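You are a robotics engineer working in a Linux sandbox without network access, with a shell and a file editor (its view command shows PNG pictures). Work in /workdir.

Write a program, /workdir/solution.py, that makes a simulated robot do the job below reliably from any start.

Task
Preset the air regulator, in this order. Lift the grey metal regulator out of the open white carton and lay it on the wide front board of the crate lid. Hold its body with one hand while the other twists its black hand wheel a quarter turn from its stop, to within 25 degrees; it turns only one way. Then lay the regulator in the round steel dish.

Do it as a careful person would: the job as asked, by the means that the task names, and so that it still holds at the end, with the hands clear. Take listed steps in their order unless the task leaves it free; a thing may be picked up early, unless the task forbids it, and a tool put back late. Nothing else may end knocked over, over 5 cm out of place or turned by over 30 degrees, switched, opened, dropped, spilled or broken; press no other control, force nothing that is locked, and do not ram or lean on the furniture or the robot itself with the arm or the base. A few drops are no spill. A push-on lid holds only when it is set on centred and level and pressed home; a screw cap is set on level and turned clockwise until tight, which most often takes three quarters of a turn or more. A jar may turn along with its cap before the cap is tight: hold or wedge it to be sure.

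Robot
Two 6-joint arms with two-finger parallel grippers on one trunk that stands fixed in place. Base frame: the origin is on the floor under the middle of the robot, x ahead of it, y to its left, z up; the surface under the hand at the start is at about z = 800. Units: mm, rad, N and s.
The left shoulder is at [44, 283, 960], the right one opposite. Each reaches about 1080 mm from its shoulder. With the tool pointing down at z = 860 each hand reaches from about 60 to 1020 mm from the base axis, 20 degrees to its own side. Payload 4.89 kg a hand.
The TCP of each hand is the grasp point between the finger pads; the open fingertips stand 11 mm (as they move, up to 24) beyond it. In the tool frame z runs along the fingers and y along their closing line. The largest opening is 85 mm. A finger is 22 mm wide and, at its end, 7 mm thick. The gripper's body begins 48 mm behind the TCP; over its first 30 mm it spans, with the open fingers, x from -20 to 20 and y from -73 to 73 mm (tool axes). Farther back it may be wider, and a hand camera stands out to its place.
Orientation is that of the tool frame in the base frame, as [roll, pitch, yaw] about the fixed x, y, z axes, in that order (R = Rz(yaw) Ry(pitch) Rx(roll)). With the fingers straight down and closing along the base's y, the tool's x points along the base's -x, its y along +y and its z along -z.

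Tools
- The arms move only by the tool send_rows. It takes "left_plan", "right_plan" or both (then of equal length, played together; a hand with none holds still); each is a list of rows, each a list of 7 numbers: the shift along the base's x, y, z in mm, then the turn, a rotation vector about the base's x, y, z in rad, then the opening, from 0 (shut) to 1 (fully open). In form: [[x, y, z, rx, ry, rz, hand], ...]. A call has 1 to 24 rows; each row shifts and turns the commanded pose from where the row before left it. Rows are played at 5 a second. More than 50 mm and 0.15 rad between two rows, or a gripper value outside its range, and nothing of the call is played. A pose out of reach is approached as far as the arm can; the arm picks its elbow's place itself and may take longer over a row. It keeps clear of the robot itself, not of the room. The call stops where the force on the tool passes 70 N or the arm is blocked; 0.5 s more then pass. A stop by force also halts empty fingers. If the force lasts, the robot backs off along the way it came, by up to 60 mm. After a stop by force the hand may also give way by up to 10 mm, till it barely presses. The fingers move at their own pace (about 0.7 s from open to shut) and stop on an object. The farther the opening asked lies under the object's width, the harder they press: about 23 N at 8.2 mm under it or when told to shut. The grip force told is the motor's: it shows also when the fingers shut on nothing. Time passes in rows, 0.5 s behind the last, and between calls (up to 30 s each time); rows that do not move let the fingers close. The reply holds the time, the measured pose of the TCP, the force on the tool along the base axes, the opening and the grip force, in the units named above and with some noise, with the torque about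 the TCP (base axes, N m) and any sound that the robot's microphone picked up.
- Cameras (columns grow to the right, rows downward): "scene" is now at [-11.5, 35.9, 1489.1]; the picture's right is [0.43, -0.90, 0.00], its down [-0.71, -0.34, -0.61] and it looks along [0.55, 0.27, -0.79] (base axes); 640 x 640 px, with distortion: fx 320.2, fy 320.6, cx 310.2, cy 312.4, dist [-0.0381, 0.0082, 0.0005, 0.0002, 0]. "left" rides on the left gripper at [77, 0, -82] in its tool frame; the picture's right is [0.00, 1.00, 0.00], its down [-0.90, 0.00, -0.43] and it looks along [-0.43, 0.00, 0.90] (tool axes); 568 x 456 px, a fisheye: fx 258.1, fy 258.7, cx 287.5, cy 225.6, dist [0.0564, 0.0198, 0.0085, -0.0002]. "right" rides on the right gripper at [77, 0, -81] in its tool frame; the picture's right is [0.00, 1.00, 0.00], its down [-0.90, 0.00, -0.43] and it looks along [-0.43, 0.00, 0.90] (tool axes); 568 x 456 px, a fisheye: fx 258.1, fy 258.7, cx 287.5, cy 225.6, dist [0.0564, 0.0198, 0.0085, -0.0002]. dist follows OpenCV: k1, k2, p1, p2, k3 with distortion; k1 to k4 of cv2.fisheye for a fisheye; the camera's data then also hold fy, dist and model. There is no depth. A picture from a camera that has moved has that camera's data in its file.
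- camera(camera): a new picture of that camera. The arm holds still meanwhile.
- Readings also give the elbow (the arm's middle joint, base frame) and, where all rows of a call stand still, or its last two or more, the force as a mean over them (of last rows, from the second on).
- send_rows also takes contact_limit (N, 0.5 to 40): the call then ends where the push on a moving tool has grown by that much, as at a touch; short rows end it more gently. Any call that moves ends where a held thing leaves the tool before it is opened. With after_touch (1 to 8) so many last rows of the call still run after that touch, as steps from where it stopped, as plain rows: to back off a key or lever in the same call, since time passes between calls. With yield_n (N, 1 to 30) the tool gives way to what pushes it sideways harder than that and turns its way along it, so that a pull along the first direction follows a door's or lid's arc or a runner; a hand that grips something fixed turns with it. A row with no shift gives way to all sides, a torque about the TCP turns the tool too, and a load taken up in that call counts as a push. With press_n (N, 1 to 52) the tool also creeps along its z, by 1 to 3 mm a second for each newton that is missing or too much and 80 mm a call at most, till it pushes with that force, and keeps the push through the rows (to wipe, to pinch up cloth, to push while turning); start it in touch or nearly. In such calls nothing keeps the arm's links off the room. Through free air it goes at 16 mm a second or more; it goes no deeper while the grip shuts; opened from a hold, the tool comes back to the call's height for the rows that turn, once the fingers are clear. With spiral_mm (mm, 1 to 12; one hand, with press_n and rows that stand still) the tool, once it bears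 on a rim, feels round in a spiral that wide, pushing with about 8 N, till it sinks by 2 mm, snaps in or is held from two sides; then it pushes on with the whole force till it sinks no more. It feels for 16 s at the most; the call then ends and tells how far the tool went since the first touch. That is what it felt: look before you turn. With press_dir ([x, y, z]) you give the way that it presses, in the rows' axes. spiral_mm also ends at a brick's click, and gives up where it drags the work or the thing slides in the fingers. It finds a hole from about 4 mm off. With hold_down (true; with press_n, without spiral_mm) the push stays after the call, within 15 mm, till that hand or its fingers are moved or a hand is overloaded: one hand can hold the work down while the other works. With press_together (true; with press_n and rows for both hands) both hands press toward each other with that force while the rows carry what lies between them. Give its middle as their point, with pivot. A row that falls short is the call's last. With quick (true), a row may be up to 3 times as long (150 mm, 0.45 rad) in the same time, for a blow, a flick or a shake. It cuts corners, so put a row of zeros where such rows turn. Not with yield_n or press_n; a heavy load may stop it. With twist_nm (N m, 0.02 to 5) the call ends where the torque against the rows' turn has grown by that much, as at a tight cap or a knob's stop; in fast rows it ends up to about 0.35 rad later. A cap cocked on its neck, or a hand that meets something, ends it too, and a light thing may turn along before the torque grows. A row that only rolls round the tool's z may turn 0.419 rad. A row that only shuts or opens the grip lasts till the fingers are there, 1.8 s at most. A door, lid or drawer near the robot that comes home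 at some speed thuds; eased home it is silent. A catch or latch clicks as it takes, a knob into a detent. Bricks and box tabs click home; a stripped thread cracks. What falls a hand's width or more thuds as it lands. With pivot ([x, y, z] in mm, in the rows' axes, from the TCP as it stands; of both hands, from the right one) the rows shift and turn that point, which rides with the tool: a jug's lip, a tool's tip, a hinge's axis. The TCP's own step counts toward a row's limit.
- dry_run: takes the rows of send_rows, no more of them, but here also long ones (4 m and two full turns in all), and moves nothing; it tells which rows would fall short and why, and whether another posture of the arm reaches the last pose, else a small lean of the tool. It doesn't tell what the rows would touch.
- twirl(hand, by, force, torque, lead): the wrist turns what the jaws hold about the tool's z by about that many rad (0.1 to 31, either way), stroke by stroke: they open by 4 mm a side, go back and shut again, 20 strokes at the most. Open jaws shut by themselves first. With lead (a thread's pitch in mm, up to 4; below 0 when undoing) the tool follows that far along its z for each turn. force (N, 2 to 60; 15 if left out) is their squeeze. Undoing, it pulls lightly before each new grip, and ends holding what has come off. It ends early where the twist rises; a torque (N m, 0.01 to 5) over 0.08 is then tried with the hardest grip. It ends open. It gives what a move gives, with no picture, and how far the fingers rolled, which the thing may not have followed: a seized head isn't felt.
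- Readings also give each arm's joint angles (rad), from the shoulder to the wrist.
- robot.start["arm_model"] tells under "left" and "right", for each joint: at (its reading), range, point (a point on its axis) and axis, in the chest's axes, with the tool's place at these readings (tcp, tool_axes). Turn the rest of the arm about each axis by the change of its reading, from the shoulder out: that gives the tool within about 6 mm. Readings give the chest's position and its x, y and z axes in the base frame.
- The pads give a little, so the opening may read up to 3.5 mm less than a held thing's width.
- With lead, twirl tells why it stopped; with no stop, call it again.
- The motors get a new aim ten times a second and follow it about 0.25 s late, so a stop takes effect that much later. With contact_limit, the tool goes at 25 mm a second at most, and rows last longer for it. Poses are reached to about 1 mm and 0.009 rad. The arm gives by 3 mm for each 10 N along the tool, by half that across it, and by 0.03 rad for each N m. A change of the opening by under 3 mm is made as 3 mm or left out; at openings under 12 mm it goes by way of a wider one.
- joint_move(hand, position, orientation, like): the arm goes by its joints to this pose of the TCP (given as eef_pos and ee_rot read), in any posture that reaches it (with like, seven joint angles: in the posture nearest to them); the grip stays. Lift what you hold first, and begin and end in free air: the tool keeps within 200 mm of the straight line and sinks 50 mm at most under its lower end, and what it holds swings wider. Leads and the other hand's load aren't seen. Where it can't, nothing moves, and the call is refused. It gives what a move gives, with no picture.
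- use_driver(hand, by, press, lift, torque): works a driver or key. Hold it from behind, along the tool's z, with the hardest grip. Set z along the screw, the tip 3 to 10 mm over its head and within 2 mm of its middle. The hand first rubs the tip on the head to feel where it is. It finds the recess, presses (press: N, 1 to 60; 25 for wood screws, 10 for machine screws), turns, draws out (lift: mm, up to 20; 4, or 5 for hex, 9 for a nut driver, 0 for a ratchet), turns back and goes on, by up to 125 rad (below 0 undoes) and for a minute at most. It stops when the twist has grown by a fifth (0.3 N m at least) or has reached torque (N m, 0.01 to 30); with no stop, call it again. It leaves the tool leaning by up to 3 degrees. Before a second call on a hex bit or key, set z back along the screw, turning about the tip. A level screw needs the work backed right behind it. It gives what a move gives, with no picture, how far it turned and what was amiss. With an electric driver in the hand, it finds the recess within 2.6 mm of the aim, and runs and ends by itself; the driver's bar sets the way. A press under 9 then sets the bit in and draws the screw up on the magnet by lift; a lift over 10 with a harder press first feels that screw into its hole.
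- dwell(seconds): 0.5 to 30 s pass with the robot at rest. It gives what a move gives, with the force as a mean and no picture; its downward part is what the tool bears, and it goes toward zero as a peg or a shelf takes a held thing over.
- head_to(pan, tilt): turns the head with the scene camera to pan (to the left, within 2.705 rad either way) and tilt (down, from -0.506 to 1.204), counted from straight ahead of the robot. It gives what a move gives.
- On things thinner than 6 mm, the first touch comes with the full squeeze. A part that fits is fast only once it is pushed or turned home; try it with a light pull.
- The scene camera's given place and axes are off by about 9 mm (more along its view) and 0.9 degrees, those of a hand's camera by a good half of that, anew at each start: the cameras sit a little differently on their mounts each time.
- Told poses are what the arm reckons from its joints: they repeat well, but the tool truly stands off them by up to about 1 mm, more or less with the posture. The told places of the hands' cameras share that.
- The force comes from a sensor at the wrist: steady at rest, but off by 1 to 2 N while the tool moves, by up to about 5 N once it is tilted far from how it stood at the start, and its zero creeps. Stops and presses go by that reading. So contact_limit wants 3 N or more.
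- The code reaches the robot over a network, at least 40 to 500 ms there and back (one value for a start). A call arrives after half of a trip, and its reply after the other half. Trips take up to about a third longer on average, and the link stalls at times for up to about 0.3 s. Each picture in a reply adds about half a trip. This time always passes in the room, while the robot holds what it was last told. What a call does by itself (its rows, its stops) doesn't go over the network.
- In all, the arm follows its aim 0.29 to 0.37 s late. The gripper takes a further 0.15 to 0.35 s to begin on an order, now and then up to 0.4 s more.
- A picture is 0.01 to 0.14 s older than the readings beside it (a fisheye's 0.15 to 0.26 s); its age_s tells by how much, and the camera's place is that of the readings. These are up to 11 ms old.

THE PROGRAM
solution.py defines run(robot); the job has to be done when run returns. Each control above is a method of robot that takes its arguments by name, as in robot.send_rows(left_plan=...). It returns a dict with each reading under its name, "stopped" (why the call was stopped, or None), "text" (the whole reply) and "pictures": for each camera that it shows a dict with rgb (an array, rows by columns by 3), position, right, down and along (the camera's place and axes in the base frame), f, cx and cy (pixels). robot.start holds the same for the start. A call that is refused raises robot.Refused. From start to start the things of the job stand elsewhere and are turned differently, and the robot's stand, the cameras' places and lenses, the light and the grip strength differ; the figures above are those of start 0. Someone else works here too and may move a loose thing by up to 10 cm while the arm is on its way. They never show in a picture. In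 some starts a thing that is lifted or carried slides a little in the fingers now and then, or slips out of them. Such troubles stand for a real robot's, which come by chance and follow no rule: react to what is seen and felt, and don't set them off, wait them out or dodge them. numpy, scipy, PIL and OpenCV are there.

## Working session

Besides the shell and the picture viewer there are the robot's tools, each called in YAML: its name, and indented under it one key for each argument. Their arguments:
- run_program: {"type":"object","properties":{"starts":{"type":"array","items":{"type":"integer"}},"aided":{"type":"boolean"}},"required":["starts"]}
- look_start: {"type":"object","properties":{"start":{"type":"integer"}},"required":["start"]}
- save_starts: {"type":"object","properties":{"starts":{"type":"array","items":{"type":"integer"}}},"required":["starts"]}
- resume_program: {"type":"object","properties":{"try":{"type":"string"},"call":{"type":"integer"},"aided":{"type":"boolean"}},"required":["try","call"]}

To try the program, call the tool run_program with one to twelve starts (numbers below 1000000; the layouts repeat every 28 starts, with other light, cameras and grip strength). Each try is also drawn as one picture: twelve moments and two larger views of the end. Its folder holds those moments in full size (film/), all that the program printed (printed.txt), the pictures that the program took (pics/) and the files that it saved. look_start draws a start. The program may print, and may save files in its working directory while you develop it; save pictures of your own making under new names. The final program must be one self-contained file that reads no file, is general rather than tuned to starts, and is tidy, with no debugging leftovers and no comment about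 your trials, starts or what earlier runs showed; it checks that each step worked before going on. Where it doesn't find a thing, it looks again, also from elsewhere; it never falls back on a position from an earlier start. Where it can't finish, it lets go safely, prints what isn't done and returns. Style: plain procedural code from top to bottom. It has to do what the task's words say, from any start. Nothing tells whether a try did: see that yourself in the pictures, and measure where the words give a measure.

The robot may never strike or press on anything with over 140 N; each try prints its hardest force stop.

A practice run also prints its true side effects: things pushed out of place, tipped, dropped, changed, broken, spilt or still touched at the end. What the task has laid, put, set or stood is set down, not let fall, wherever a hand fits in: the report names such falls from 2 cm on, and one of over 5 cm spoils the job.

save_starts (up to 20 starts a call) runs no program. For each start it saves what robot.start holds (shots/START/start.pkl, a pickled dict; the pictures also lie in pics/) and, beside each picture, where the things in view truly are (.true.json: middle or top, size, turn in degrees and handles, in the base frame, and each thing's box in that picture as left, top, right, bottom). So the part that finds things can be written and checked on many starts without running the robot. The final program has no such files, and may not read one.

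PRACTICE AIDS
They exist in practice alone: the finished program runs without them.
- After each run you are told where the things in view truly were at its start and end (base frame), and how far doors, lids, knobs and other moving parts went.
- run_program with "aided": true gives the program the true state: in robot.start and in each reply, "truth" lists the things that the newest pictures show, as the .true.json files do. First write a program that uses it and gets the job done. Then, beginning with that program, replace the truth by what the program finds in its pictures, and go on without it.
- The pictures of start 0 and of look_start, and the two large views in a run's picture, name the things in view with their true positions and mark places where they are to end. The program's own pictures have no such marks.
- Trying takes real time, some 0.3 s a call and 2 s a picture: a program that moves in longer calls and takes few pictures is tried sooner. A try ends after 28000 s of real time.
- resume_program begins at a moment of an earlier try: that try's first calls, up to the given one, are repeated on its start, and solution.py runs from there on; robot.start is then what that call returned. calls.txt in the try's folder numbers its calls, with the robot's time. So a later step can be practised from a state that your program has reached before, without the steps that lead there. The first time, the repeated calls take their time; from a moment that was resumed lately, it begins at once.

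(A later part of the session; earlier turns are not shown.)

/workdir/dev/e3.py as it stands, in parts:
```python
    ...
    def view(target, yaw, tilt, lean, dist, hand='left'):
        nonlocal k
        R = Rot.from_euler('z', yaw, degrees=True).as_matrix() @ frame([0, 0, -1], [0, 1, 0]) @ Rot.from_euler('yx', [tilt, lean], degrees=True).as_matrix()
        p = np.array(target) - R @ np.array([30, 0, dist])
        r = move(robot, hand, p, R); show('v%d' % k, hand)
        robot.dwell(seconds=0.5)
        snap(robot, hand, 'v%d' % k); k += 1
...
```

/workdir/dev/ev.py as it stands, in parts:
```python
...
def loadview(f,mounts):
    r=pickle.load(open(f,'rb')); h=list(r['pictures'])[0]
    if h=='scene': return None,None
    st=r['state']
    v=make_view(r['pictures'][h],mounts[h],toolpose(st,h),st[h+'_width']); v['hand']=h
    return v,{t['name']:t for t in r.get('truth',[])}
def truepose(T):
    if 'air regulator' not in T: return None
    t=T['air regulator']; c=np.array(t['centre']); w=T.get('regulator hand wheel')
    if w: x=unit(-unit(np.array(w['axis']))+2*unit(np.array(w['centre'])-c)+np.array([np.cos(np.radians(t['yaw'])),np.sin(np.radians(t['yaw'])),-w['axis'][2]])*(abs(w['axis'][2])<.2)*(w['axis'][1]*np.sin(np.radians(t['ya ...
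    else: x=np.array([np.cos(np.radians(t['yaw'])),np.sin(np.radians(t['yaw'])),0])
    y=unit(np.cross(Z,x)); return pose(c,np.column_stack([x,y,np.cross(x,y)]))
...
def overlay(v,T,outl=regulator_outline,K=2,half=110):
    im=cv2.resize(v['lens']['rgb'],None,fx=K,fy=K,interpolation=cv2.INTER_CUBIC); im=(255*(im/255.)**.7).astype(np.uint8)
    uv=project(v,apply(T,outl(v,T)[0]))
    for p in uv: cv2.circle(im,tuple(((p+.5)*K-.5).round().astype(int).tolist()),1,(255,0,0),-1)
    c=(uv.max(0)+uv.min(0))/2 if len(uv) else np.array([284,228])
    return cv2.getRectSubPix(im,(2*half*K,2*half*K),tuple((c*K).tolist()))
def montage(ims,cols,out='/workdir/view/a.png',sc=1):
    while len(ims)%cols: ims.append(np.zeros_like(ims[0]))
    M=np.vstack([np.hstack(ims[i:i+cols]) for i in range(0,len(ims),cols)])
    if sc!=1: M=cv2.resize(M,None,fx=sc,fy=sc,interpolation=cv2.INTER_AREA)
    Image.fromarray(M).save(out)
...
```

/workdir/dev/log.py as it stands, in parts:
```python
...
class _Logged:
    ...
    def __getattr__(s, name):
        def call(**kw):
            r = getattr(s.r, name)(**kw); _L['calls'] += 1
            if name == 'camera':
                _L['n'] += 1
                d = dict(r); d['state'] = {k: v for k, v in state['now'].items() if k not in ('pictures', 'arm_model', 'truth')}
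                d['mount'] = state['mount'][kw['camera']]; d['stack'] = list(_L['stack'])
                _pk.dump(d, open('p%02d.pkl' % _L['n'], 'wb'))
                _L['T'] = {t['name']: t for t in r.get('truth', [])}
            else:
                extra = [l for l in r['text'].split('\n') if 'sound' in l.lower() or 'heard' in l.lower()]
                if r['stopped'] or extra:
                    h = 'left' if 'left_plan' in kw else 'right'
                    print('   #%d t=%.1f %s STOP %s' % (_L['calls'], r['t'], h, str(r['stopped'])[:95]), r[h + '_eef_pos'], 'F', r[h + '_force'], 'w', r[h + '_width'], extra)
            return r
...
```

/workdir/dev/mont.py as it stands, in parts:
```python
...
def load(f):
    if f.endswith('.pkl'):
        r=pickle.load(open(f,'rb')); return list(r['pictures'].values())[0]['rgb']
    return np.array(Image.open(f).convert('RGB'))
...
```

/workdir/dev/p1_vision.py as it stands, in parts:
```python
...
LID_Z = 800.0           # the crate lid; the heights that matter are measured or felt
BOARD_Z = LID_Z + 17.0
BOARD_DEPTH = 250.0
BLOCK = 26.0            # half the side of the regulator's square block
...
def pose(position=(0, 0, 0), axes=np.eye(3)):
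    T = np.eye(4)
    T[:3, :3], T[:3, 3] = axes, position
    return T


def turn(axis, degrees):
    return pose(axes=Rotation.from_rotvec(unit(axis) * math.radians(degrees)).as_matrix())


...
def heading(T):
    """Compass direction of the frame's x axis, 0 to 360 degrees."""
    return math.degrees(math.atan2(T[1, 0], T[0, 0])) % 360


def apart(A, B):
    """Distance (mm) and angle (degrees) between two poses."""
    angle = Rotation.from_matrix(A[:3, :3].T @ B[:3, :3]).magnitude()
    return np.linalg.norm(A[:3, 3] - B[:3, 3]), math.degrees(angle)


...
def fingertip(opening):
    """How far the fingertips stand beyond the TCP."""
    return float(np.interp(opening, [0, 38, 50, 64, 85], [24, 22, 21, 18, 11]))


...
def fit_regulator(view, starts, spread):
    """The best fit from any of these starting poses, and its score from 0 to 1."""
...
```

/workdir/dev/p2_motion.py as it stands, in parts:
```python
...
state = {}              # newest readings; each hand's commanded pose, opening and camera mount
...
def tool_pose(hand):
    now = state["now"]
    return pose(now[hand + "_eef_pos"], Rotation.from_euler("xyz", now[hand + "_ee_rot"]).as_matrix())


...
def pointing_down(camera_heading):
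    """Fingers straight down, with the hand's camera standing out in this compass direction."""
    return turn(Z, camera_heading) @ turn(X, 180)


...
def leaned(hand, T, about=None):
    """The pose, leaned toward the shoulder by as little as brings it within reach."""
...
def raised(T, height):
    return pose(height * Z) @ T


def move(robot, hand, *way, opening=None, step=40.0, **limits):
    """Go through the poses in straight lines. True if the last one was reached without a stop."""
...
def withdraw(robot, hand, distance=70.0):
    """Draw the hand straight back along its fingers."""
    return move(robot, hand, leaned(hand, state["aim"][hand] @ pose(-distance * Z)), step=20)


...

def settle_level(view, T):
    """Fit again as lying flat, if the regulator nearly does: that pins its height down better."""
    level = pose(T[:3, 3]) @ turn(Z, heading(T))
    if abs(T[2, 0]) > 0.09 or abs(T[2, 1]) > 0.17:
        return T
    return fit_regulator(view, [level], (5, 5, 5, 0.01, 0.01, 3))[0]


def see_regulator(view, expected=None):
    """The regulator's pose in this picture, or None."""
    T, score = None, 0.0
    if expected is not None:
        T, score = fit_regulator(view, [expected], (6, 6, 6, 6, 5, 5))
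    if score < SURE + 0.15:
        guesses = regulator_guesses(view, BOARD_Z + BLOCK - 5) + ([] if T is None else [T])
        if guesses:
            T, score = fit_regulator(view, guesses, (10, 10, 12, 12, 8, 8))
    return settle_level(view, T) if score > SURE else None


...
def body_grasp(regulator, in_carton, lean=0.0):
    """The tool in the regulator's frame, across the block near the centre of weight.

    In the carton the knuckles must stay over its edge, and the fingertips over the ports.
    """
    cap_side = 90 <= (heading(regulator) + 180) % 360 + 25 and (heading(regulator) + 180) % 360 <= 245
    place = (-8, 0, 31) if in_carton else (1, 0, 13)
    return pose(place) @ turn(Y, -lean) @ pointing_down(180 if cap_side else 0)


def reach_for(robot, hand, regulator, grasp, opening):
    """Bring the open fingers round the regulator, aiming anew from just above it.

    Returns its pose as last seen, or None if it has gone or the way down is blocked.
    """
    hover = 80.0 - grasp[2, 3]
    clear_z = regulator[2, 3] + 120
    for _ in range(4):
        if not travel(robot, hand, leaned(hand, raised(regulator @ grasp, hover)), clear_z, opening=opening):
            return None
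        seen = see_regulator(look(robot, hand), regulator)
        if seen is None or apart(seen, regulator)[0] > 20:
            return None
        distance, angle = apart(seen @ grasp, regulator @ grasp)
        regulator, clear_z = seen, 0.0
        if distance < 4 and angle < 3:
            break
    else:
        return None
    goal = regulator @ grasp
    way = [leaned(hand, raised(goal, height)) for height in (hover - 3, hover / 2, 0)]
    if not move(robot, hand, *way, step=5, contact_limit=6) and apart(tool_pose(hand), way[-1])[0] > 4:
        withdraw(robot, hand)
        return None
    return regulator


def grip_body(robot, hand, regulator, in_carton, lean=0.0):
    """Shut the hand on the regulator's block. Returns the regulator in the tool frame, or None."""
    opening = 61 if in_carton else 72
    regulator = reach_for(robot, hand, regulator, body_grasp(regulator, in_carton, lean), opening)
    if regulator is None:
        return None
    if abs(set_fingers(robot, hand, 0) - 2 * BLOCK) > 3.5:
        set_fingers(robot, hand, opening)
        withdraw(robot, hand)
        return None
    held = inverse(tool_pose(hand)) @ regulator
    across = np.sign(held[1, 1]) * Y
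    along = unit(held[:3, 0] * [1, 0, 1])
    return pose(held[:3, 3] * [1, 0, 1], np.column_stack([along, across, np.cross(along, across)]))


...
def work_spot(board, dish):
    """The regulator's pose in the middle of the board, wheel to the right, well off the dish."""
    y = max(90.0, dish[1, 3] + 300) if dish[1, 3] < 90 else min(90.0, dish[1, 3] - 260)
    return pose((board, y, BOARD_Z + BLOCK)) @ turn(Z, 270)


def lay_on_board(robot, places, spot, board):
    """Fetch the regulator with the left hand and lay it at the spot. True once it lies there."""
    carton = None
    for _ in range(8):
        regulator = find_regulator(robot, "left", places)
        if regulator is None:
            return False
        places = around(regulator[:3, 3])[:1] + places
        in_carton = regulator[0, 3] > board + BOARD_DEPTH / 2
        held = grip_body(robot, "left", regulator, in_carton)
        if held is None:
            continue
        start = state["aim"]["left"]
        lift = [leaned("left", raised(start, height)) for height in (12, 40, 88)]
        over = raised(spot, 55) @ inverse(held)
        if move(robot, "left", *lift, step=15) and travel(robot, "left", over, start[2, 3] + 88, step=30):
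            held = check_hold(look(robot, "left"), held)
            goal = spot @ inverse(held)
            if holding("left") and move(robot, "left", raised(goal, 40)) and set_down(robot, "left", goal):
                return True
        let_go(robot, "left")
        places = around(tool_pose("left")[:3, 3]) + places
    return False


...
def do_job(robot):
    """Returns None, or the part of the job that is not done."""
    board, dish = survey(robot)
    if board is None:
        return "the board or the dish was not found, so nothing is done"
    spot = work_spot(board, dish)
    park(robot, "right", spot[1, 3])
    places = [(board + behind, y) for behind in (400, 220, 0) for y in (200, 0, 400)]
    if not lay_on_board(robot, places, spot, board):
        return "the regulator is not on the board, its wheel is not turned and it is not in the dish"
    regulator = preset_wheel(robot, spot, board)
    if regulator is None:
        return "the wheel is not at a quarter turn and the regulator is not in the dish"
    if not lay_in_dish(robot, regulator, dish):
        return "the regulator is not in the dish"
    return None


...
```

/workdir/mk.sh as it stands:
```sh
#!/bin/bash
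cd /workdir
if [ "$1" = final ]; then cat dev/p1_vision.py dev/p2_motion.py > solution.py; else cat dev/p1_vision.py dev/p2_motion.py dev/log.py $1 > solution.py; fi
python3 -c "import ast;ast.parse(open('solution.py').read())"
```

```bash
cd /workdir && cat dev/fitdims.py && ls runs runs/006_start0 && cat runs/006_start0/printed.txt | head -60 && cat dev/a1.py
```

```text
from ba import *
def lathe(prof,n=32):
    a=np.arange(n)*2*np.pi/n
    return np.array([[u,r*np.cos(t),r*np.sin(t)] for u,r in prof for t in a])
def rbox(u0,u1,w,h,r):
    d=np.array([[i,j,k] for i in(0,.6,1) for j in(0,.6,1) for k in(0,.6,1) if max(i,j,k)==1],float); d/=np.linalg.norm(d,axis=1,keepdims=True)
    out=[]
    for a in(-1,1):
        for b in(-1,1):
            for c in(-1,1):
                s=np.array([a,b,c]); out.append(np.array([(u0+u1)/2,0,0])+s*(np.array([(u1-u0)/2,w,h])-r)+s*d*r)
    return np.vstack(out)
names='cap0 rc0 rc1 b0 b1 bw bh br f0 f1 rf rb0 bo1 rb1'.split()
d0=np.array([-62,14,16,-38,2,26,26,3,2,12,25,18,58,15.5])
def parts(d):
    cap0,rc0,rc1,b0,b1,bw,bh,br,f0,f1,rf,rb0,bo1,rb1=d
    return [lathe([(cap0,rc0),(b0,rc1)]),rbox(b0,b1,bw,bh,br),lathe([(f0,rf),(f1,rf)]),lathe([(f1,rb0),(bo1,rb1)])]
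def outline(parts,cam,gap=2.0):
    a=-cam/np.linalg.norm(cam); e1=np.cross(a,[1,0,0]); e1/=np.linalg.norm(e1); e2=np.cross(a,e1)
    def flat(P):
        d=P-cam; return np.stack([d@e1,d@e2],-1)/(d@a)[:,None]*np.linalg.norm(cam)
    H=[cv2.convexHull(flat(p).astype(np.float32),returnPoints=False)[:,0] for p in parts]
    out=[]
    for k,(p,h) in enumerate(zip(parts,H)):
        q=flat(p[h]); L=np.linalg.norm(np.roll(q,-1,0)-q,axis=1); c=np.r_[0,np.cumsum(L)]
        for s in np.arange(0,c[-1],gap):
            i=np.searchsorted(c,s,'right')-1; t=(s-c[i])/L[i]; j=(i+1)%len(h)
            x=q[i]*(1-t)+q[j]*t
            if all(cv2.pointPolygonTest(flat(parts[m][H[m]]).astype(np.float32),tuple(map(float,x)),True)<-1.5 for m in range(len(parts)) if m!=k):
                out.append((k,h[i],h[j],t))
    return out
def pts(parts,o): 
    return np.array([parts[k][i]*(1-t)+parts[k][j]*t for k,i,j,t in o]),np.array([parts[k][j]-parts[k][i] for k,i,j,t in o])
if __name__=='__main__':
    D='../runs/004_start0/'
    pics=[lp(D+'v%d.pkl'%i) for i in range(11)]
    x=np.r_[np.load('cal0.npy'),d0,0,0,0]
    def frame(x):
        return np.array([851+x[-3],141,828+x[-2]]),Rot.from_euler('z',-88+x[-1],degrees=True).as_matrix()
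    for it in range(5):
        obs=[]; c,R=frame(x)
        for p in pics:
            q=corrected(p,x); o=outline(parts(x[6:-3]),R.T@(q['position']-c)); P,T=pts(parts(x[6:-3]),o)
            T/=np.linalg.norm(T,axis=1,keepdims=True)
            uv=project(q,P@R.T+c); t=project(q,(P+T*.1)@R.T+c)-uv; t/=np.linalg.norm(t,axis=1,keepdims=True); n=np.c_[t[:,1],-t[:,0]]
            s=np.arange(-5,5.01,.25); S=(uv[:,None]+s[None,:,None]*n[:,None]).astype(np.float32)
            g=cv2.remap(cv2.cvtColor(p['rgb'],cv2.COLOR_RGB2GRAY).astype(np.float32),S[...,0],S[...,1],cv2.INTER_CUBIC)
            g=cv2.GaussianBlur(g,(9,1),2); G=abs(np.gradient(g,axis=1))*np.exp(-s**2/30); k=G.argmax(1)
            obs.append((o,uv+s[k][:,None]*n,n))
        def res(x):
            c,R=frame(x); pp=parts(x[6:-3])
            return np.concatenate([((project(corrected(p,x),pts(pp,o)[0]@R.T+c)-m)*n).sum(1) for p,(o,m,n) in zip(pics,obs)]+[(x[6:-3]-d0)*.05])
        s=least_squares(res,x,loss='cauchy',f_scale=0.7,x_scale=np.r_[1,1,1,.005,.005,.005,np.ones(len(x)-6)],max_nfev=8); x=s.x
        print(x[:3].round(2),np.degrees(x[3:6]).round(2),dict(zip(names,x[6:-3].round(1).tolist())),x[-3:].round(2),np.median(abs(s.fun)))
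    np.save('cal0b.npy',x[:6])
runs:
002_start0
003_start0
004_start0
005_start0
006_start0

runs/006_start0:
calls.txt
film
film.png
p01.pkl
p02.pkl
p03.pkl
p04.pkl
p05.pkl
p06.pkl
p07.pkl
p08.pkl
p09.pkl
p10.pkl
p11.pkl
p12.pkl
p13.pkl
p14.pkl
p15.pkl
p16.pkl
p17.pkl
p18.pkl
p19.pkl
p20.pkl
p21.pkl
p22.pkl
p23.pkl
p24.pkl
p25.pkl
p26.pkl
pics
printed.txt
solution.py
#3 p01 find_mount: 0.90 [-2.4 -2.5 -7.5 -0.3  0.3 -0.2]
#3 p01 find_board: 402.5211884676024 true [415.0, -30.0, 817.0]
#3 p01 fit_dish: 0.93 [ 460. -210.  857.] err [ 1.1 -2.  -2.1]
#6 p02 find_mount: 0.86 [-2.  -1.8 -3.3  0.1 -0.3  0.1]
#6 p02 fit_dish: 0.92 [ 460. -209.  860.] err [ 0.9 -1.1  1.3]
#10 p03 see_regulator: 0.71 [853. 137. 819.] h272 p0 r-0 err [ 4.   1.9 -9.2 -0.  -0.  -0.2] wheel -0
#13 p04 see_regulator: 0.65 [852. 137. 823.] h271 p0 r0 err [ 4.2  0.6 -5.4  0.  -0.  -0.6] wheel -0
#16 p05 see_regulator: 0.64 [852. 137. 822.] h271 p0 r0 err [ 4.5  0.9 -5.9  0.  -0.  -0.5] wheel -0
   #17 t=22.9 left STOP stopped in row 7 (left hand): the force on the tool changed by as much as was asked; the comman [851.1, 145.3, 886.2] F [-2.5, 0.0, 1.9] w 61.2 []
#18 p05 reach_for: FAILED
#18 p05 grip_body: FAILED
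#21 p06 see_regulator: 0.76 [852. 141. 825.] h271 p0 r-0 err [-0.2  0.7 -2.8 -0.  -0.  -0.3] wheel 0
#24 p07 see_regulator: 0.62 [852. 136. 822.] h271 p0 r-0 err [ 4.7  1.1 -6.1 -0.  -0.  -0.3] wheel 0
#27 p08 see_regulator: 0.61 [852. 137. 822.] h271 p0 r0 err [ 4.   0.9 -5.8  0.  -0.  -0.5] wheel 0
   #28 t=35.5 left STOP stopped in row 6 (left hand): the force on the tool changed by as much as was asked; the comman [852.9, 144.7, 889.1] F [-2.5, 0.2, 1.7] w 61.2 []
#29 p08 reach_for: FAILED
#29 p08 grip_body: FAILED
#32 p09 see_regulator: 0.82 [852. 141. 824.] h271 p0 r-0 err [ 0.5  1.1 -3.8 -0.  -0.  -0.4] wheel 0
#35 p10 see_regulator: 0.60 [852. 136. 822.] h271 p0 r-0 err [ 4.7  1.2 -5.9 -0.  -0.  -0.5] wheel 0
#38 p11 see_regulator: 0.59 [852. 137. 822.] h271 p0 r0 err [ 4.   1.1 -5.8  0.  -0.  -0.4] wheel 0
   #39 t=47.4 left STOP stopped in row 6 (left hand): the force on the tool changed by as much as was asked; the comman [850.9, 145.2, 885.8] F [-0.4, -0.6, 1.3] w 61.2 []
#40 p11 reach_for: FAILED
#40 p11 grip_body: FAILED
#43 p12 see_regulator: 0.79 [852. 141. 824.] h272 p0 r-0 err [ 0.2  1.  -3.5 -0.  -0.  -0.2] wheel 0
#46 p13 see_regulator: 0.61 [852. 136. 822.] h271 p0 r0 err [ 4.7  1.4 -6.   0.  -0.  -0.5] wheel 0
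#49 p14 see_regulator: 0.60 [852. 137. 823.] h271 p0 r0 err [ 3.9  1.2 -5.4  0.  -0.  -0.4] wheel 0
   #50 t=59.8 left STOP stopped in row 7 (left hand): the force on the tool changed by as much as was asked; the comman [852.3, 145.2, 888.9] F [-2.0, -0.5, 1.7] w 61.2 []
#51 p14 reach_for: FAILED
#51 p14 grip_body: FAILED
#54 p15 see_regulator: 0.78 [852. 141. 824.] h271 p0 r0 err [ 0.   0.4 -3.6  0.  -0.   0.1] wheel 0
#57 p16 see_regulator: 0.61 [852. 136. 822.] h271 p0 r0 err [ 5.1  0.2 -6.1  0.  -0.   0. ] wheel 0
#60 p17 see_regulator: 0.63 [852. 137. 823.] h271 p0 r-0 err [ 4.1  0.2 -5.3 -0.  -0.  -0. ] wheel 0
   #61 t=72.0 left STOP stopped in row 6 (left hand): the force on the tool changed by as much as was asked; the comman [852.6, 144.7, 889.3] F [-0.9, -0.7, 1.4] w 61.2 []
#62 p17 reach_for: FAILED
#62 p17 grip_body: FAILED
#65 p18 see_regulator: 0.79 [852. 141. 824.] h271 p0 r-0 err [ 0.2  0.2 -4.3 -0.  -0.   0.1] wheel 0
#68 p19 see_regulator: 0.63 [852. 136. 822.] h271 p0 r-0 err [ 4.6  0.3 -5.8 -0.  -0.  -0. ] wheel 0
#71 p20 see_regulator: 0.61 [853. 137. 822.] h271 p0 r0 err [ 3.6  0.5 -5.6  0.  -0.  -0.1] wheel 0
   #72 t=84.2 left STOP stopped in row 6 (left hand): the force on the tool changed by as much as was asked; the comman [853.2, 145.7, 889.4] F [-2.0, -0.1, 1.3] w 61.2 []
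#73 p20 reach_for: FAILED
#73 p20 grip_body: FAILED
#76 p21 see_regulator: 0.77 [852. 141. 824.] h271 p0 r-0 err [ 0.3  0.5 -3.8 -0.  -0.   0. ] wheel 0
#79 p22 see_regulator: 0.57 [852. 136. 822.] h271 p0 r0 err [ 5.1  0.1 -6.4  0.  -0.  -0. ] wheel 0
#82 p23 see_regulator: 0.61 [853. 137. 822.] h271 p0 r-0 err [ 4.2  0.4 -5.6 -0.  -0.  -0.1] wheel 0
   #83 t=96.3 left STOP stopped in row 7 (left hand): the force on the tool changed by as much as was asked; the comman [851.5, 144.2, 885.4] F [-2.4, -0.2, 1.2] w 61.2 []
#84 p23 reach_for: FAILED
#84 p23 grip_body: FAILED
#87 p24 see_regulator: 0.77 [853. 141. 824.] h271 p0 r0 err [ 0.2  0.7 -3.7  0.  -0.  -0.3] wheel 0
#90 p25 see_regulator: 0.59 [853. 136. 822.] h271 p0 r0 err [ 4.7  0.7 -5.8  0.  -0.  -0.5] wheel 0
#93 p26 see_regulator: 0.64 [853. 136. 822.] h271 p0 r0 err [ 4.7  0.6 -5.5  0.  -0.  -0.4] wheel 0
   #94 t=108.4 left STOP stopped in row 6 (left hand): the force on the tool changed by as much as was asked; the comman [852.7, 145.6, 889.0] F [-0.4, -0.5, 0.8] w 61.2 []
#95 p26 reach_for: FAILED
#95 p26 grip_body: FAILED
#95 p26 lay_on_board: FAILED
Not done: the regulator is not on the board, its wheel is not turned and it is not in the dish
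def lean_to_reach(hand, p, R, axis, limit=808):
    for a in np.arange(0, 40, 0.5):
        R2 = turn(axis, a) @ R
        if stretch(hand, p, R2) < limit: return R2
    return R2
def run(robot):
    init(robot)
    c, u = regpose(); v = np.cross(UP, u)
    dish = np.array(S['T']['parts dish']['top']); board = S['T']['front lid board']['top']
    L = 'left'
    R0 = turn(v, -8) @ frame(-UP, -u)
    g = c - 12 * u + 31 * UP - 1 * v
    Rg = lean_to_reach(L, g, R0, u, 813)
    up = lambda h: (g + h * UP, lean_to_reach(L, g + h * UP, Rg, u))
    p = g + [-120, -50, 150]
    move(robot, L, p, lean_to_reach(L, p, Rg, u)); show('far', L); snap(robot, L, 'far')
    p = g + [0, -40, 100]
    move(robot, L, p, lean_to_reach(L, p, Rg, u)); show('near', L); snap(robot, L, 'near')
    move(robot, L, *up(50), o=61); note(robot.dwell(seconds=0.5)); show('pre', L); snap(robot, L, 'pre')
    go(robot, L, [up(30), up(15), (g, Rg)], step=5, contact_limit=6); show('down', L)
    grip(robot, L, 0); note(robot.dwell(seconds=0.5)); show('grip', L); snap(robot, L, 'grip'); regpose()
    go(robot, L, [up(10), up(30), up(60), up(90)], step=15); note(robot.dwell(seconds=0.5)); show('lift', L); snap(robot, L, 'lift'); regpose()
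    spot = np.array([board[0] + 30, max(130, dish[1] + 300), 817 + 26.])
    Rp = turn(UP, -2) @ Rg
    pp = spot + turn(UP, -2) @ (g - c)
    go(robot, L, [(g + [-120, 0, 90], Rg), (pp + 60 * UP, Rp), (pp + 8 * UP, Rp)], step=30); note(robot.dwell(seconds=0.5)); show('over', L); snap(robot, L, 'over'); regpose()
    move(robot, L, pp - 8 * UP, step=2, contact_limit=4); show('set', L); note(robot.dwell(seconds=0.5)); show('set', L)
    grip(robot, L, 75); show('open', L)
    move(robot, L, pp + 90 * UP + [0, -40, 0], o=85); snap(robot, L, 'laid'); c, u = regpose(); v = np.cross(UP, u)
    R0 = turn(v, -10) @ frame(-UP, -u)
    g = c - 12 * u + 28 * UP
    move(robot, L, g + 45 * UP, R0, o=72); snap(robot, L, 'pre2')
    move(robot, L, g, step=5, contact_limit=6); grip(robot, L, 0); show('hold', L); snap(robot, L, 'hold'); c, u = regpose(); v = np.cross(UP, u)
    Rr = 'right'
    w = c + 95 * u
    R1 = turn(v, 20) @ frame(-UP, u)
    def at(deg, back=0):
        R = turn(-u, deg) @ R1
        return w - (15 + back) * R[:, 2], R
    move(robot, Rr, *at(0, 130)); show('r0', Rr); snap(robot, Rr, 'w0')
    move(robot, Rr, *at(0, 45), o=54); show('r1', Rr); snap(robot, Rr, 'w1'); snap(robot, 'scene', 'both')
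    move(robot, Rr, *at(0), step=5, contact_limit=6); show('r2', Rr); snap(robot, Rr, 'w2')
    for k in range(3):
        go(robot, Rr, [at(a) for a in (np.linspace(0 if k == 0 else 15, -15, 7)[1:])]); show('back', Rr)
        grip(robot, Rr, 0); note(robot.dwell(seconds=0.5)); show('shut', Rr); show('    ', L)
        for part in ((-12, -9, -6, -3, 0), (3, 6, 9, 12, 15)):
            go(robot, Rr, [at(a) for a in part]); show('turn', Rr); show('    ', L)
        grip(robot, Rr, 54); show('open', Rr); snap(robot, Rr, 't%d' % k); regpose()
    go(robot, Rr, [at(0), at(0, 120)], step=20)
    grip(robot, L, 75)
    go(robot, L, [(g + 100 * UP, None), (g + [0, 250, 200], None)], o=85)
    c, u = regpose(); v = np.cross(UP, u)
    R0 = frame(-UP, u)
    g = c - 12 * u + 28 * UP
    move(robot, Rr, g + 120 * UP, R0, o=85); snap(robot, Rr, 'look3')
    move(robot, Rr, g + 45 * UP, R0, o=72); snap(robot, Rr, 'pre3')
    move(robot, Rr, g, step=5, contact_limit=6); grip(robot, Rr, 0); show('hold', Rr)
    move(robot, Rr, g + 70 * UP, step=15); note(robot.dwell(seconds=0.5)); show('lift', Rr)
    M = turn(v, -9)
    cd = np.array([dish[0], dish[1], 819 + 26 * math.cos(0.157) + 39 * math.sin(0.157)]) + 3 * u
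    pd = cd + M @ (g - c)
    move(robot, Rr, pd + 70 * UP, M @ R0, step=30); snap(robot, Rr, 'overdish'); snap(robot, 'scene', 'overdish_s'); regpose(); show('over', Rr); print(pd)
    move(robot, Rr, pd + 20 * UP, step=10)
    move(robot, Rr, pd - 8 * UP, step=2, contact_limit=4); show('set', Rr); note(robot.dwell(seconds=0.5)); show('set', Rr); snap(robot, Rr, 'set'); regpose()
    grip(robot, Rr, 68); snap(robot, Rr, 'rel'); regpose()
    move(robot, Rr, pd + 130 * UP, o=68); snap(robot, Rr, 'end'); regpose()
```

```bash
cd /workdir && python3 - <<'E'
import json
d=json.load(open('shots/0/pics/000_scene.true.json')) if __import__('os').path.exists('shots/0/pics/000_scene.true.json') else None
print(__import__('os').listdir('shots/0'), __import__('os').listdir('shots/0/pics'))
for t in (d if isinstance(d,list) else d.get('things',d)): print(t)
E
nproc
```

```text
['start.pkl', 'pics'] ['000_scene.png', '000_left.json', '000_left.png', '000_scene.json', '000_scene.true.json', '000_right.true.json', '000_right.png', '000_left.true.json', '000_right.json']
{'name': 'air regulator', 'centre': [851.0, 141.0, 828.0], 'size': [125.0, 58.0, 52.0], 'yaw': -88.0, 'tilt': 0, 'foot_top_z': [802.0, 854.0], 'box': [380, 221, 419, 237]}
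{'name': 'front lid board', 'top': [415.0, -30.0, 817.0], 'size': [1800.0, 250.0], 'yaw': -90.0}
{'name': 'regulator hand wheel', 'centre': [854.0, 46.0, 828.0], 'handles': [[854.0, 45.0, 828.0]], 'moves': 'turns', 'axis': [-0.03, 1.0, 0.0], 'pivot': [854.0, 49.0, 828.0], 'now': -0.0, 'shut_open': [0.0, 2160.0], 'box': [426, 235, 433, 243]}
{'name': 'parts dish', 'top': [459.0, -208.0, 831.0], 'size': [94.0, 94.0], 'yaw': -25.0}
{'name': '14 mm O-ring', 'centre': [664.0, -230.0, 802.0], 'size': [14.0, 14.0, 4.0], 'yaw': -90.0, 'tilt': 1, 'foot_top_z': [800.0, 804.0]}
{'name': 'o-ring bag', 'centre': [644.0, -215.0, 804.0], 'corners': [[714.0, -176.0, 801.0], [578.0, -162.0, 801.0], [576.0, -246.0, 801.0], [700.0, -272.0, 818.0]], 'top_z': 825.0, 'box': [481, 301, 533, 345]}
{'name': '14 mm O-ring', 'centre': [677.0, -223.0, 803.0], 'size': [14.0, 14.0, 4.0], 'yaw': -90.0, 'tilt': 3, 'foot_top_z': [800.0, 805.0]}
{'name': '14 mm O-ring', 'centre': [664.0, -215.0, 802.0], 'size': [14.0, 14.0, 4.0], 'yaw': -90.0, 'tilt': 0, 'foot_top_z': [800.0, 804.0]}
{'name': 'small o-ring bag', 'centre': [670.0, -215.0, 802.0], 'corners': [[688.0, -245.0, 803.0], [689.0, -188.0, 801.0], [652.0, -188.0, 801.0], [651.0, -244.0, 801.0]], 'top_z': 808.0, 'box': [495, 310, 519, 326]}
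{'name': 'steel hex nipple', 'centre': [732.0, -219.0, 810.0], 'size': [24.0, 21.0, 37.0], 'yaw': 88.0, 'tilt': 90, 'foot_top_z': [800.0, 821.0], 'box': [506, 292, 516, 306]}
{'name': '45 mm O-ring', 'centre': [624.0, -204.0, 808.0], 'size': [45.0, 44.0, 5.0], 'yaw': -90.0, 'tilt': 0, 'foot_top_z': [806.0, 811.0], 'box': [493, 319, 510, 334]}
{'name': '53 mm O-ring', 'centre': [616.0, -217.0, 804.0], 'size': [53.0, 52.0, 4.0], 'yaw': -90.0, 'tilt': 0, 'foot_top_z': [801.0, 806.0], 'box': [495, 324, 516, 341]}
{'name': '9 x 16 x 3.5 mm stem seal', 'centre': [622.0, -209.0, 803.0], 'size': [16.0, 15.0, 4.0], 'yaw': -90.0, 'tilt': 0, 'foot_top_z': [801.0, 805.0], 'box': [500, 326, 506, 332]}
{'name': 'flat flange gasket', 'centre': [616.0, -215.0, 801.0], 'size': [55.0, 52.0, 1.0], 'yaw': -90.0, 'tilt': 0, 'foot_top_z': [800.0, 801.0], 'box': [494, 324, 515, 342]}
{'name': 'grey wiper ring', 'centre': [635.0, 202.0, 805.0], 'size': [24.0, 23.0, 8.0], 'yaw': -90.0, 'tilt': 0, 'foot_top_z': [801.0, 809.0], 'box': [354, 274, 361, 281]}
{'name': 'push-in elbow', 'centre': [739.0, -167.0, 812.0], 'size': [41.0, 24.0, 47.0], 'yaw': 177.0, 'tilt': 92, 'foot_top_z': [799.0, 825.0], 'box': [483, 284, 503, 297]}
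2
```

```bash
cd /workdir/dev && cat > t.py <<'E'
from ev import *
def lv(f):
    r=pickle.load(open(f,'rb')); h=list(r['pictures'])[0]
    return loadview(f,{h:r['mount']})
ims=[]
for n in (3,4,6):
    v,T=lv('../runs/006_start0/p%02d.pkl'%n); Tt=truepose(T)
    ims.append(overlay(v,Tt,K=4,half=100 if n==4 else 100))
ims.append(cv2.resize(lv('../runs/006_start0/p04.pkl')[0]['lens']['rgb'],(800,800)))
montage(ims,2)
E
python3 t.py
```

```text
(no output)
```

View /workdir/view/a.png

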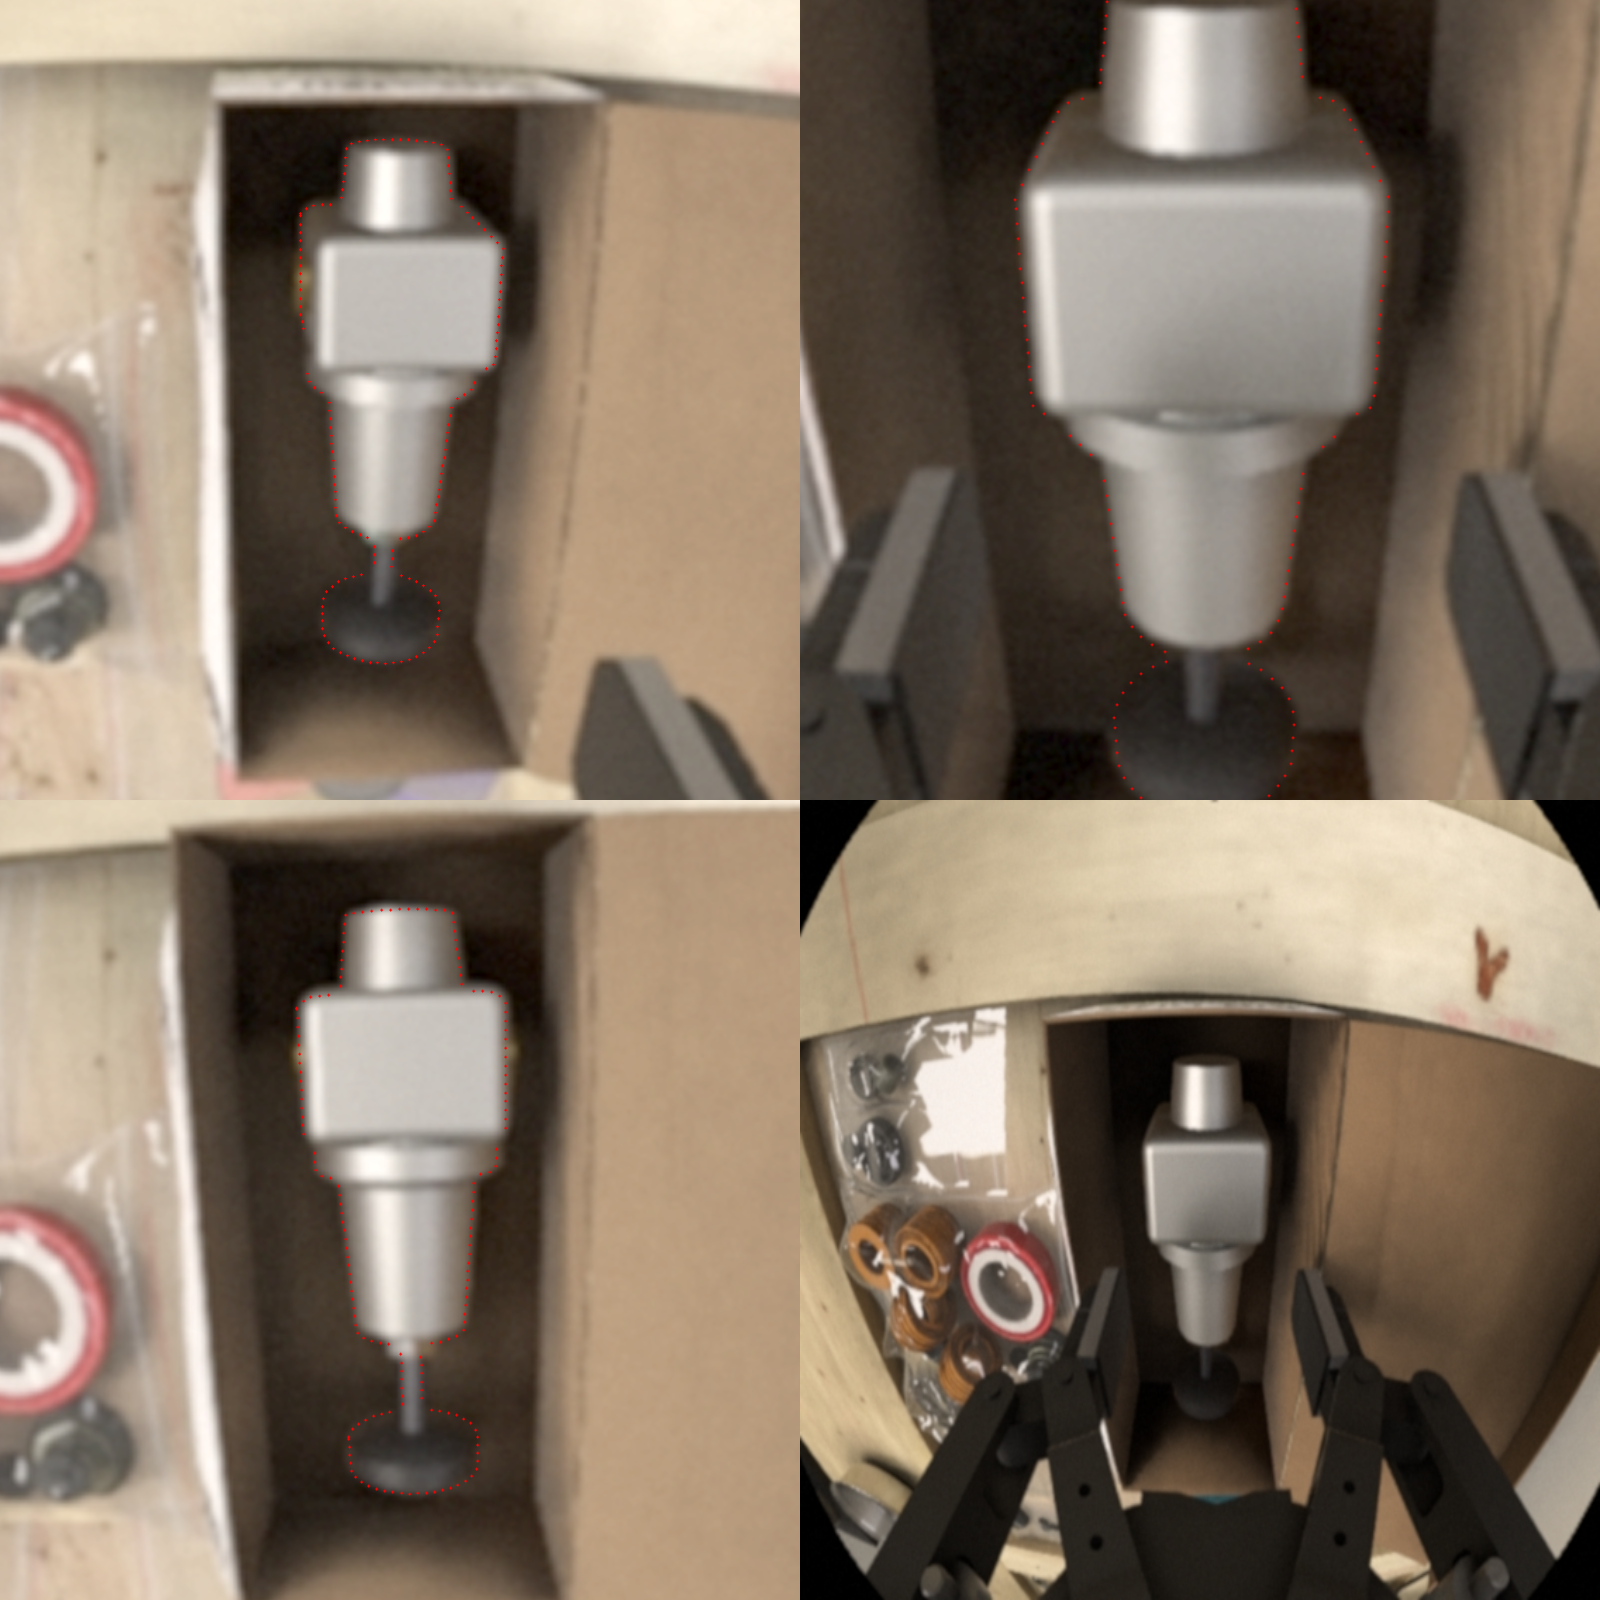

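```bash
cd /workdir && python3 - <<'E'
s=open('dev/p2_motion.py').read()
old=s[s.index('def settle_level'):s.index('def see_regulator')]
new='''def over_board(T):
    return abs(T[0, 3] - state["board"]) < BOARD_DEPTH / 2


def settle_level(view, T):
    """Fit again as lying flat on the board or the carton's floor, if it nearly does."""
    rest = (BOARD_Z if over_board(T) else CARTON_Z) + BLOCK
    if abs(T[2, 0]) > 0.1 or abs(T[2, 1]) > 0.2 or abs(T[2, 3] - rest) > 14:
        return T
    eye = view["camera"][:3, 3]
    place = eye + (T[:3, 3] - eye) * (eye[2] - rest) / (eye[2] - T[2, 3])
    return fit_regulator(view, [pose(place) @ turn(Z, heading(T))], (5, 5, 0.01, 0.01, 0.01, 3))[0]


'''
s=s.replace(old,new)
s=s.replace('''    cap_side = 90 <= (heading(regulator) + 180) % 360 + 25 and (heading(regulator) + 180) % 360 <= 245
    place = (-8, 0, 31) if in_carton else (1, 0, 13)
    return pose(place) @ turn(Y, -lean) @ pointing_down(180 if cap_side else 0)
''','''    camera_over_wheel = 65 < heading(regulator) < 225
    place = (-8, -1.5, 31) if in_carton else (1, 0, 13)
    return pose(place) @ turn(Y, -lean) @ pointing_down(0 if camera_over_wheel else 180)
''')
old=s[s.index('    goal = regulator @ grasp\n'):s.index('def grip_body')]
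new='''    goal, height = regulator @ grasp, hover - 3
    for _ in range(4):
        move(robot, hand, leaned(hand, raised(goal, height)))
        untouched = np.array(state["now"][hand + "_torque"])
        way = [leaned(hand, raised(goal, h)) for h in (height / 2, 0)]
        if move(robot, hand, *way, step=5, contact_limit=6) or apart(tool_pose(hand), way[-1])[0] < 4:
            return regulator
        tool = tool_pose(hand)
        touching_side = -np.sign((state["now"][hand + "_torque"] - untouched) @ tool[:3, 0])
        on_block = tool[2, 3] - fingertip(opening) < regulator[2, 3] + BLOCK + 5
        goal = goal @ pose(touching_side * (2 if on_block else -2) * Y)
        height = tool[2, 3] - goal[2, 3] + 10
    withdraw(robot, hand)
    return None


'''
s=s.replace(old,new)
s=s.replace("opening = 61 if in_carton else 72","opening = 59.5 if in_carton else 72")
s=s.replace("    spot = work_spot(board, dish)\n","    state[\"board\"] = board\n    spot = work_spot(board, dish)\n")
s=s.replace("in_carton = regulator[0, 3] > board + BOARD_DEPTH / 2","in_carton = not over_board(regulator)")
open('dev/p2_motion.py','w').write(s)
s=open('dev/p1_vision.py').read()
s=s.replace("BOARD_Z = LID_Z + 17.0\n","CARTON_Z = LID_Z + 2.0\nBOARD_Z = LID_Z + 17.0\n")
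open('dev/p1_vision.py','w').write(s)
s=open('dev/log.py').read()
s=s.replace("'F', r[h + '_force'], 'w'","'F', r[h + '_force'], 'T', r[h + '_torque'], 'w'").replace("str(r['stopped'])[:95]","str(r['stopped'])[11:70]")
open('dev/log.py','w').write(s)
E
./mk.sh
```

```text
(no output)
```

run_program:
  starts: [0]
  aided: true

```text
start 0: the program ran to its end; ended at 285 s after 160 calls; force stops 0; side effects: none; picture: runs/007_start0/film.png
truly, at the start (base frame, mm): air regulator middle [851.0, 141.0, 828.0], turned -88.0 degrees; front lid board top [415.0, -30.0, 817.0], turned -90.0 degrees; regulator hand wheel middle [854.0, 46.0, 828.0], turned to -0.0 degrees (shut 0.0, open 2160.0); parts dish top [459.0, -208.0, 831.0], turned -25.0 degrees; 14 mm O-ring middle [664.0, -230.0, 802.0], turned -90.0 degrees; o-ring bag middle [644.0, -215.0, 804.0]; 14 mm O-ring middle [677.0, -223.0, 803.0], turned -90.0 degrees; 14 mm O-ring middle [664.0, -215.0, 802.0], turned -90.0 degrees; small o-ring bag middle [670.0, -215.0, 802.0]; steel hex nipple middle [732.0, -219.0, 810.0], turned 88.0 degrees; 45 mm O-ring middle [624.0, -204.0, 808.0], turned -90.0 degrees; 53 mm O-ring middle [616.0, -217.0, 804.0], turned -90.0 degrees; 9 x 16 x 3.5 mm stem seal middle [622.0, -209.0, 803.0], turned -90.0 degrees; flat flange gasket middle [616.0, -215.0, 801.0], turned -90.0 degrees; grey wiper ring middle [635.0, 202.0, 805.0], turned -90.0 degrees; push-in elbow middle [739.0, -167.0, 812.0], turned 177.0 degrees
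truly, at the end (base frame, mm): air regulator middle [459.0, -213.0, 859.0], turned -90.0 degrees; front lid board top [415.0, -30.0, 817.0], turned -90.0 degrees; regulator hand wheel middle [459.0, -308.0, 865.0], turned to 88.0 degrees (shut 0.0, open 2160.0); parts dish top [459.0, -208.0, 831.0], turned -25.0 degrees; clear blister cover middle [932.0, -168.0, 814.0], turned -90.0 degrees; 2 mm hex key middle [947.0, -146.0, 818.0], turned -89.0 degrees; 1.5 mm hex key middle [951.0, -142.0, 818.0], turned -89.0 degrees; 2.5 mm hex key middle [944.0, -150.0, 818.0], turned -89.0 degrees; 3 mm hex key middle [942.0, -154.0, 816.0], turned -89.0 degrees; 4 mm hex key middle [937.0, -159.0, 817.0], turned -89.0 degrees; 5 mm hex key middle [936.0, -165.0, 818.0], turned -89.0 degrees; small red screwdriver middle [972.0, -128.0, 818.0], turned -89.0 degrees; 10 mm hex key middle [934.0, -173.0, 808.0], turned -89.0 degrees; hex key holder middle [973.0, -155.0, 812.0], turned -89.0 degrees; 8 mm hex key middle [935.0, -183.0, 808.0], turned -89.0 degrees; 6 mm hex key middle [938.0, -193.0, 808.0], turned -89.0 degrees
truly, parts that move: regulator hand wheel turns from 0 (shut) to 2160 (open) degrees: -0 at the start, -0 to 88.1 on the way, 88 at the end; carton lid turns from 0 (shut) to 150 (open) degrees: 150 at the start, 150 to 150 on the way, 150 at the end; regulator adjusting screw slides from 0 (shut) to 8 (open) mm: -0 at the start, -0 to 0.3 on the way, 0.3 at the end
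right w 40.8 F [-1.5, -1.6, 0.4]
#69 p12 set_fingers: right w 40.8 F [-2.2, -1.8, 0.3]
#73 p12 twist_wheel: turned 89.9
#81 p13 see_regulator: 0.67 [403.  92. 843.] h270 p0 r-0 err [-0.   0.8 -0.  -0.  -0.  -0.7] wheel 88
#85 p14 see_regulator: 0.70 [402.  92. 843.] h270 p0 r0 err [ 0.1 -0.1 -0.   0.  -0.  -0.5] wheel 88
#88 p14 set_fingers: right w 52.0 F [0.6, -0.8, 1.1]
#91 p15 check_hold: 0.55 [ 461. -215.  905.] h270 p10 r-0 err [ 0.6  1.1 -1.7 -0.2 -0.7 -0.5] wheel 88 slid [ 0.6  0.9 -1.1 -0.4 -0.6 -0. ]
#91 p15 fit_dish: 0.81 [ 459. -208.  860.] err [ 0.3 -0.1  0.9]
   #94 t=155.6 right STOP row 4 (right hand): the force on the tool changed by as muc [458.8, -213.0, 873.1] F [0.4, 0.1, -1.9] T [0.08, 0.03, 0.0] w 52.0 []
#100 p16 see_regulator: 0.45 [837.  45. 828.] h76 p-0 r-0 err [-259.4  378.1  -14.9    5.1    0.7  165.5] wheel 88
#104 p17 see_regulator: 0.34 None
#104 p17 reach_for: FAILED
#104 p17 grip_body: FAILED
#108 p18 see_regulator: 0.54 [642.  14. 842.] h102 p-9 r16 err [-227.6  183.4   -3.2   10.3  -21.5 -167.3] wheel 88
#112 p19 see_regulator: 0.28 None
#112 p19 reach_for: FAILED
#112 p19 grip_body: FAILED
#116 p20 see_regulator: 0.50 [ 871. -148.  826.] h352 p6 r0 err [-67.2 412.2 -28.5   6.9  -1.8  82.1] wheel 88
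#119 p21 see_regulator: 0.43 [ 994. -505.  851.] h311 p4 r0 err [291.3 535.3 -26.    2.7  -0.1  41.1] wheel 88
#119 p21 reach_for: FAILED
#119 p21 grip_body: FAILED
#122 p22 see_regulator: 0.43 [838.  17. 829.] h171 p-9 r-31 err [-231.2  378.7  -15.8  -18.4   35.4  -93.6] wheel 88
#125 p23 see_regulator: 0.41 None
#125 p23 reach_for: FAILED
#125 p23 grip_body: FAILED
#128 p24 see_regulator: 0.40 [640.   9. 828.] h90 p-0 r0 err [-223.9  181.   -17.2   -5.6    0.  -179.6] wheel 88
#132 p25 see_regulator: 0.41 None
#132 p25 reach_for: FAILED
#132 p25 grip_body: FAILED
#136 p26 see_regulator: 0.55 [ 839. -153.  833.] h333 p-4 r-20 err [-61.5 380.1 -22.2 -17.7  -4.4  64. ] wheel 88
#139 p27 see_regulator: 0.52 [ 849. -154.  838.] h333 p-19 r-16 err [-59.8 390.4 -17.3 -23.3  10.9  65.6] wheel 88
#142 p28 see_regulator: 0.43 [ 856. -144.  851.] h24 p10 r-16 err [-68.9 396.8  -3.4   2.5 -20.3 110.6] wheel 88
#145 p29 see_regulator: 0.34 None
#145 p29 reach_for: FAILED
#145 p29 grip_body: FAILED
#148 p30 see_regulator: 0.20 None
#151 p31 see_regulator: 0.30 None
#154 p32 see_regulator: 0.32 None
#157 p33 see_regulator: 0.41 None
#160 p34 see_regulator: 0.19 None
#160 p34 lay_in_dish: FAILED
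Not done: the regulator is not in the dish
```

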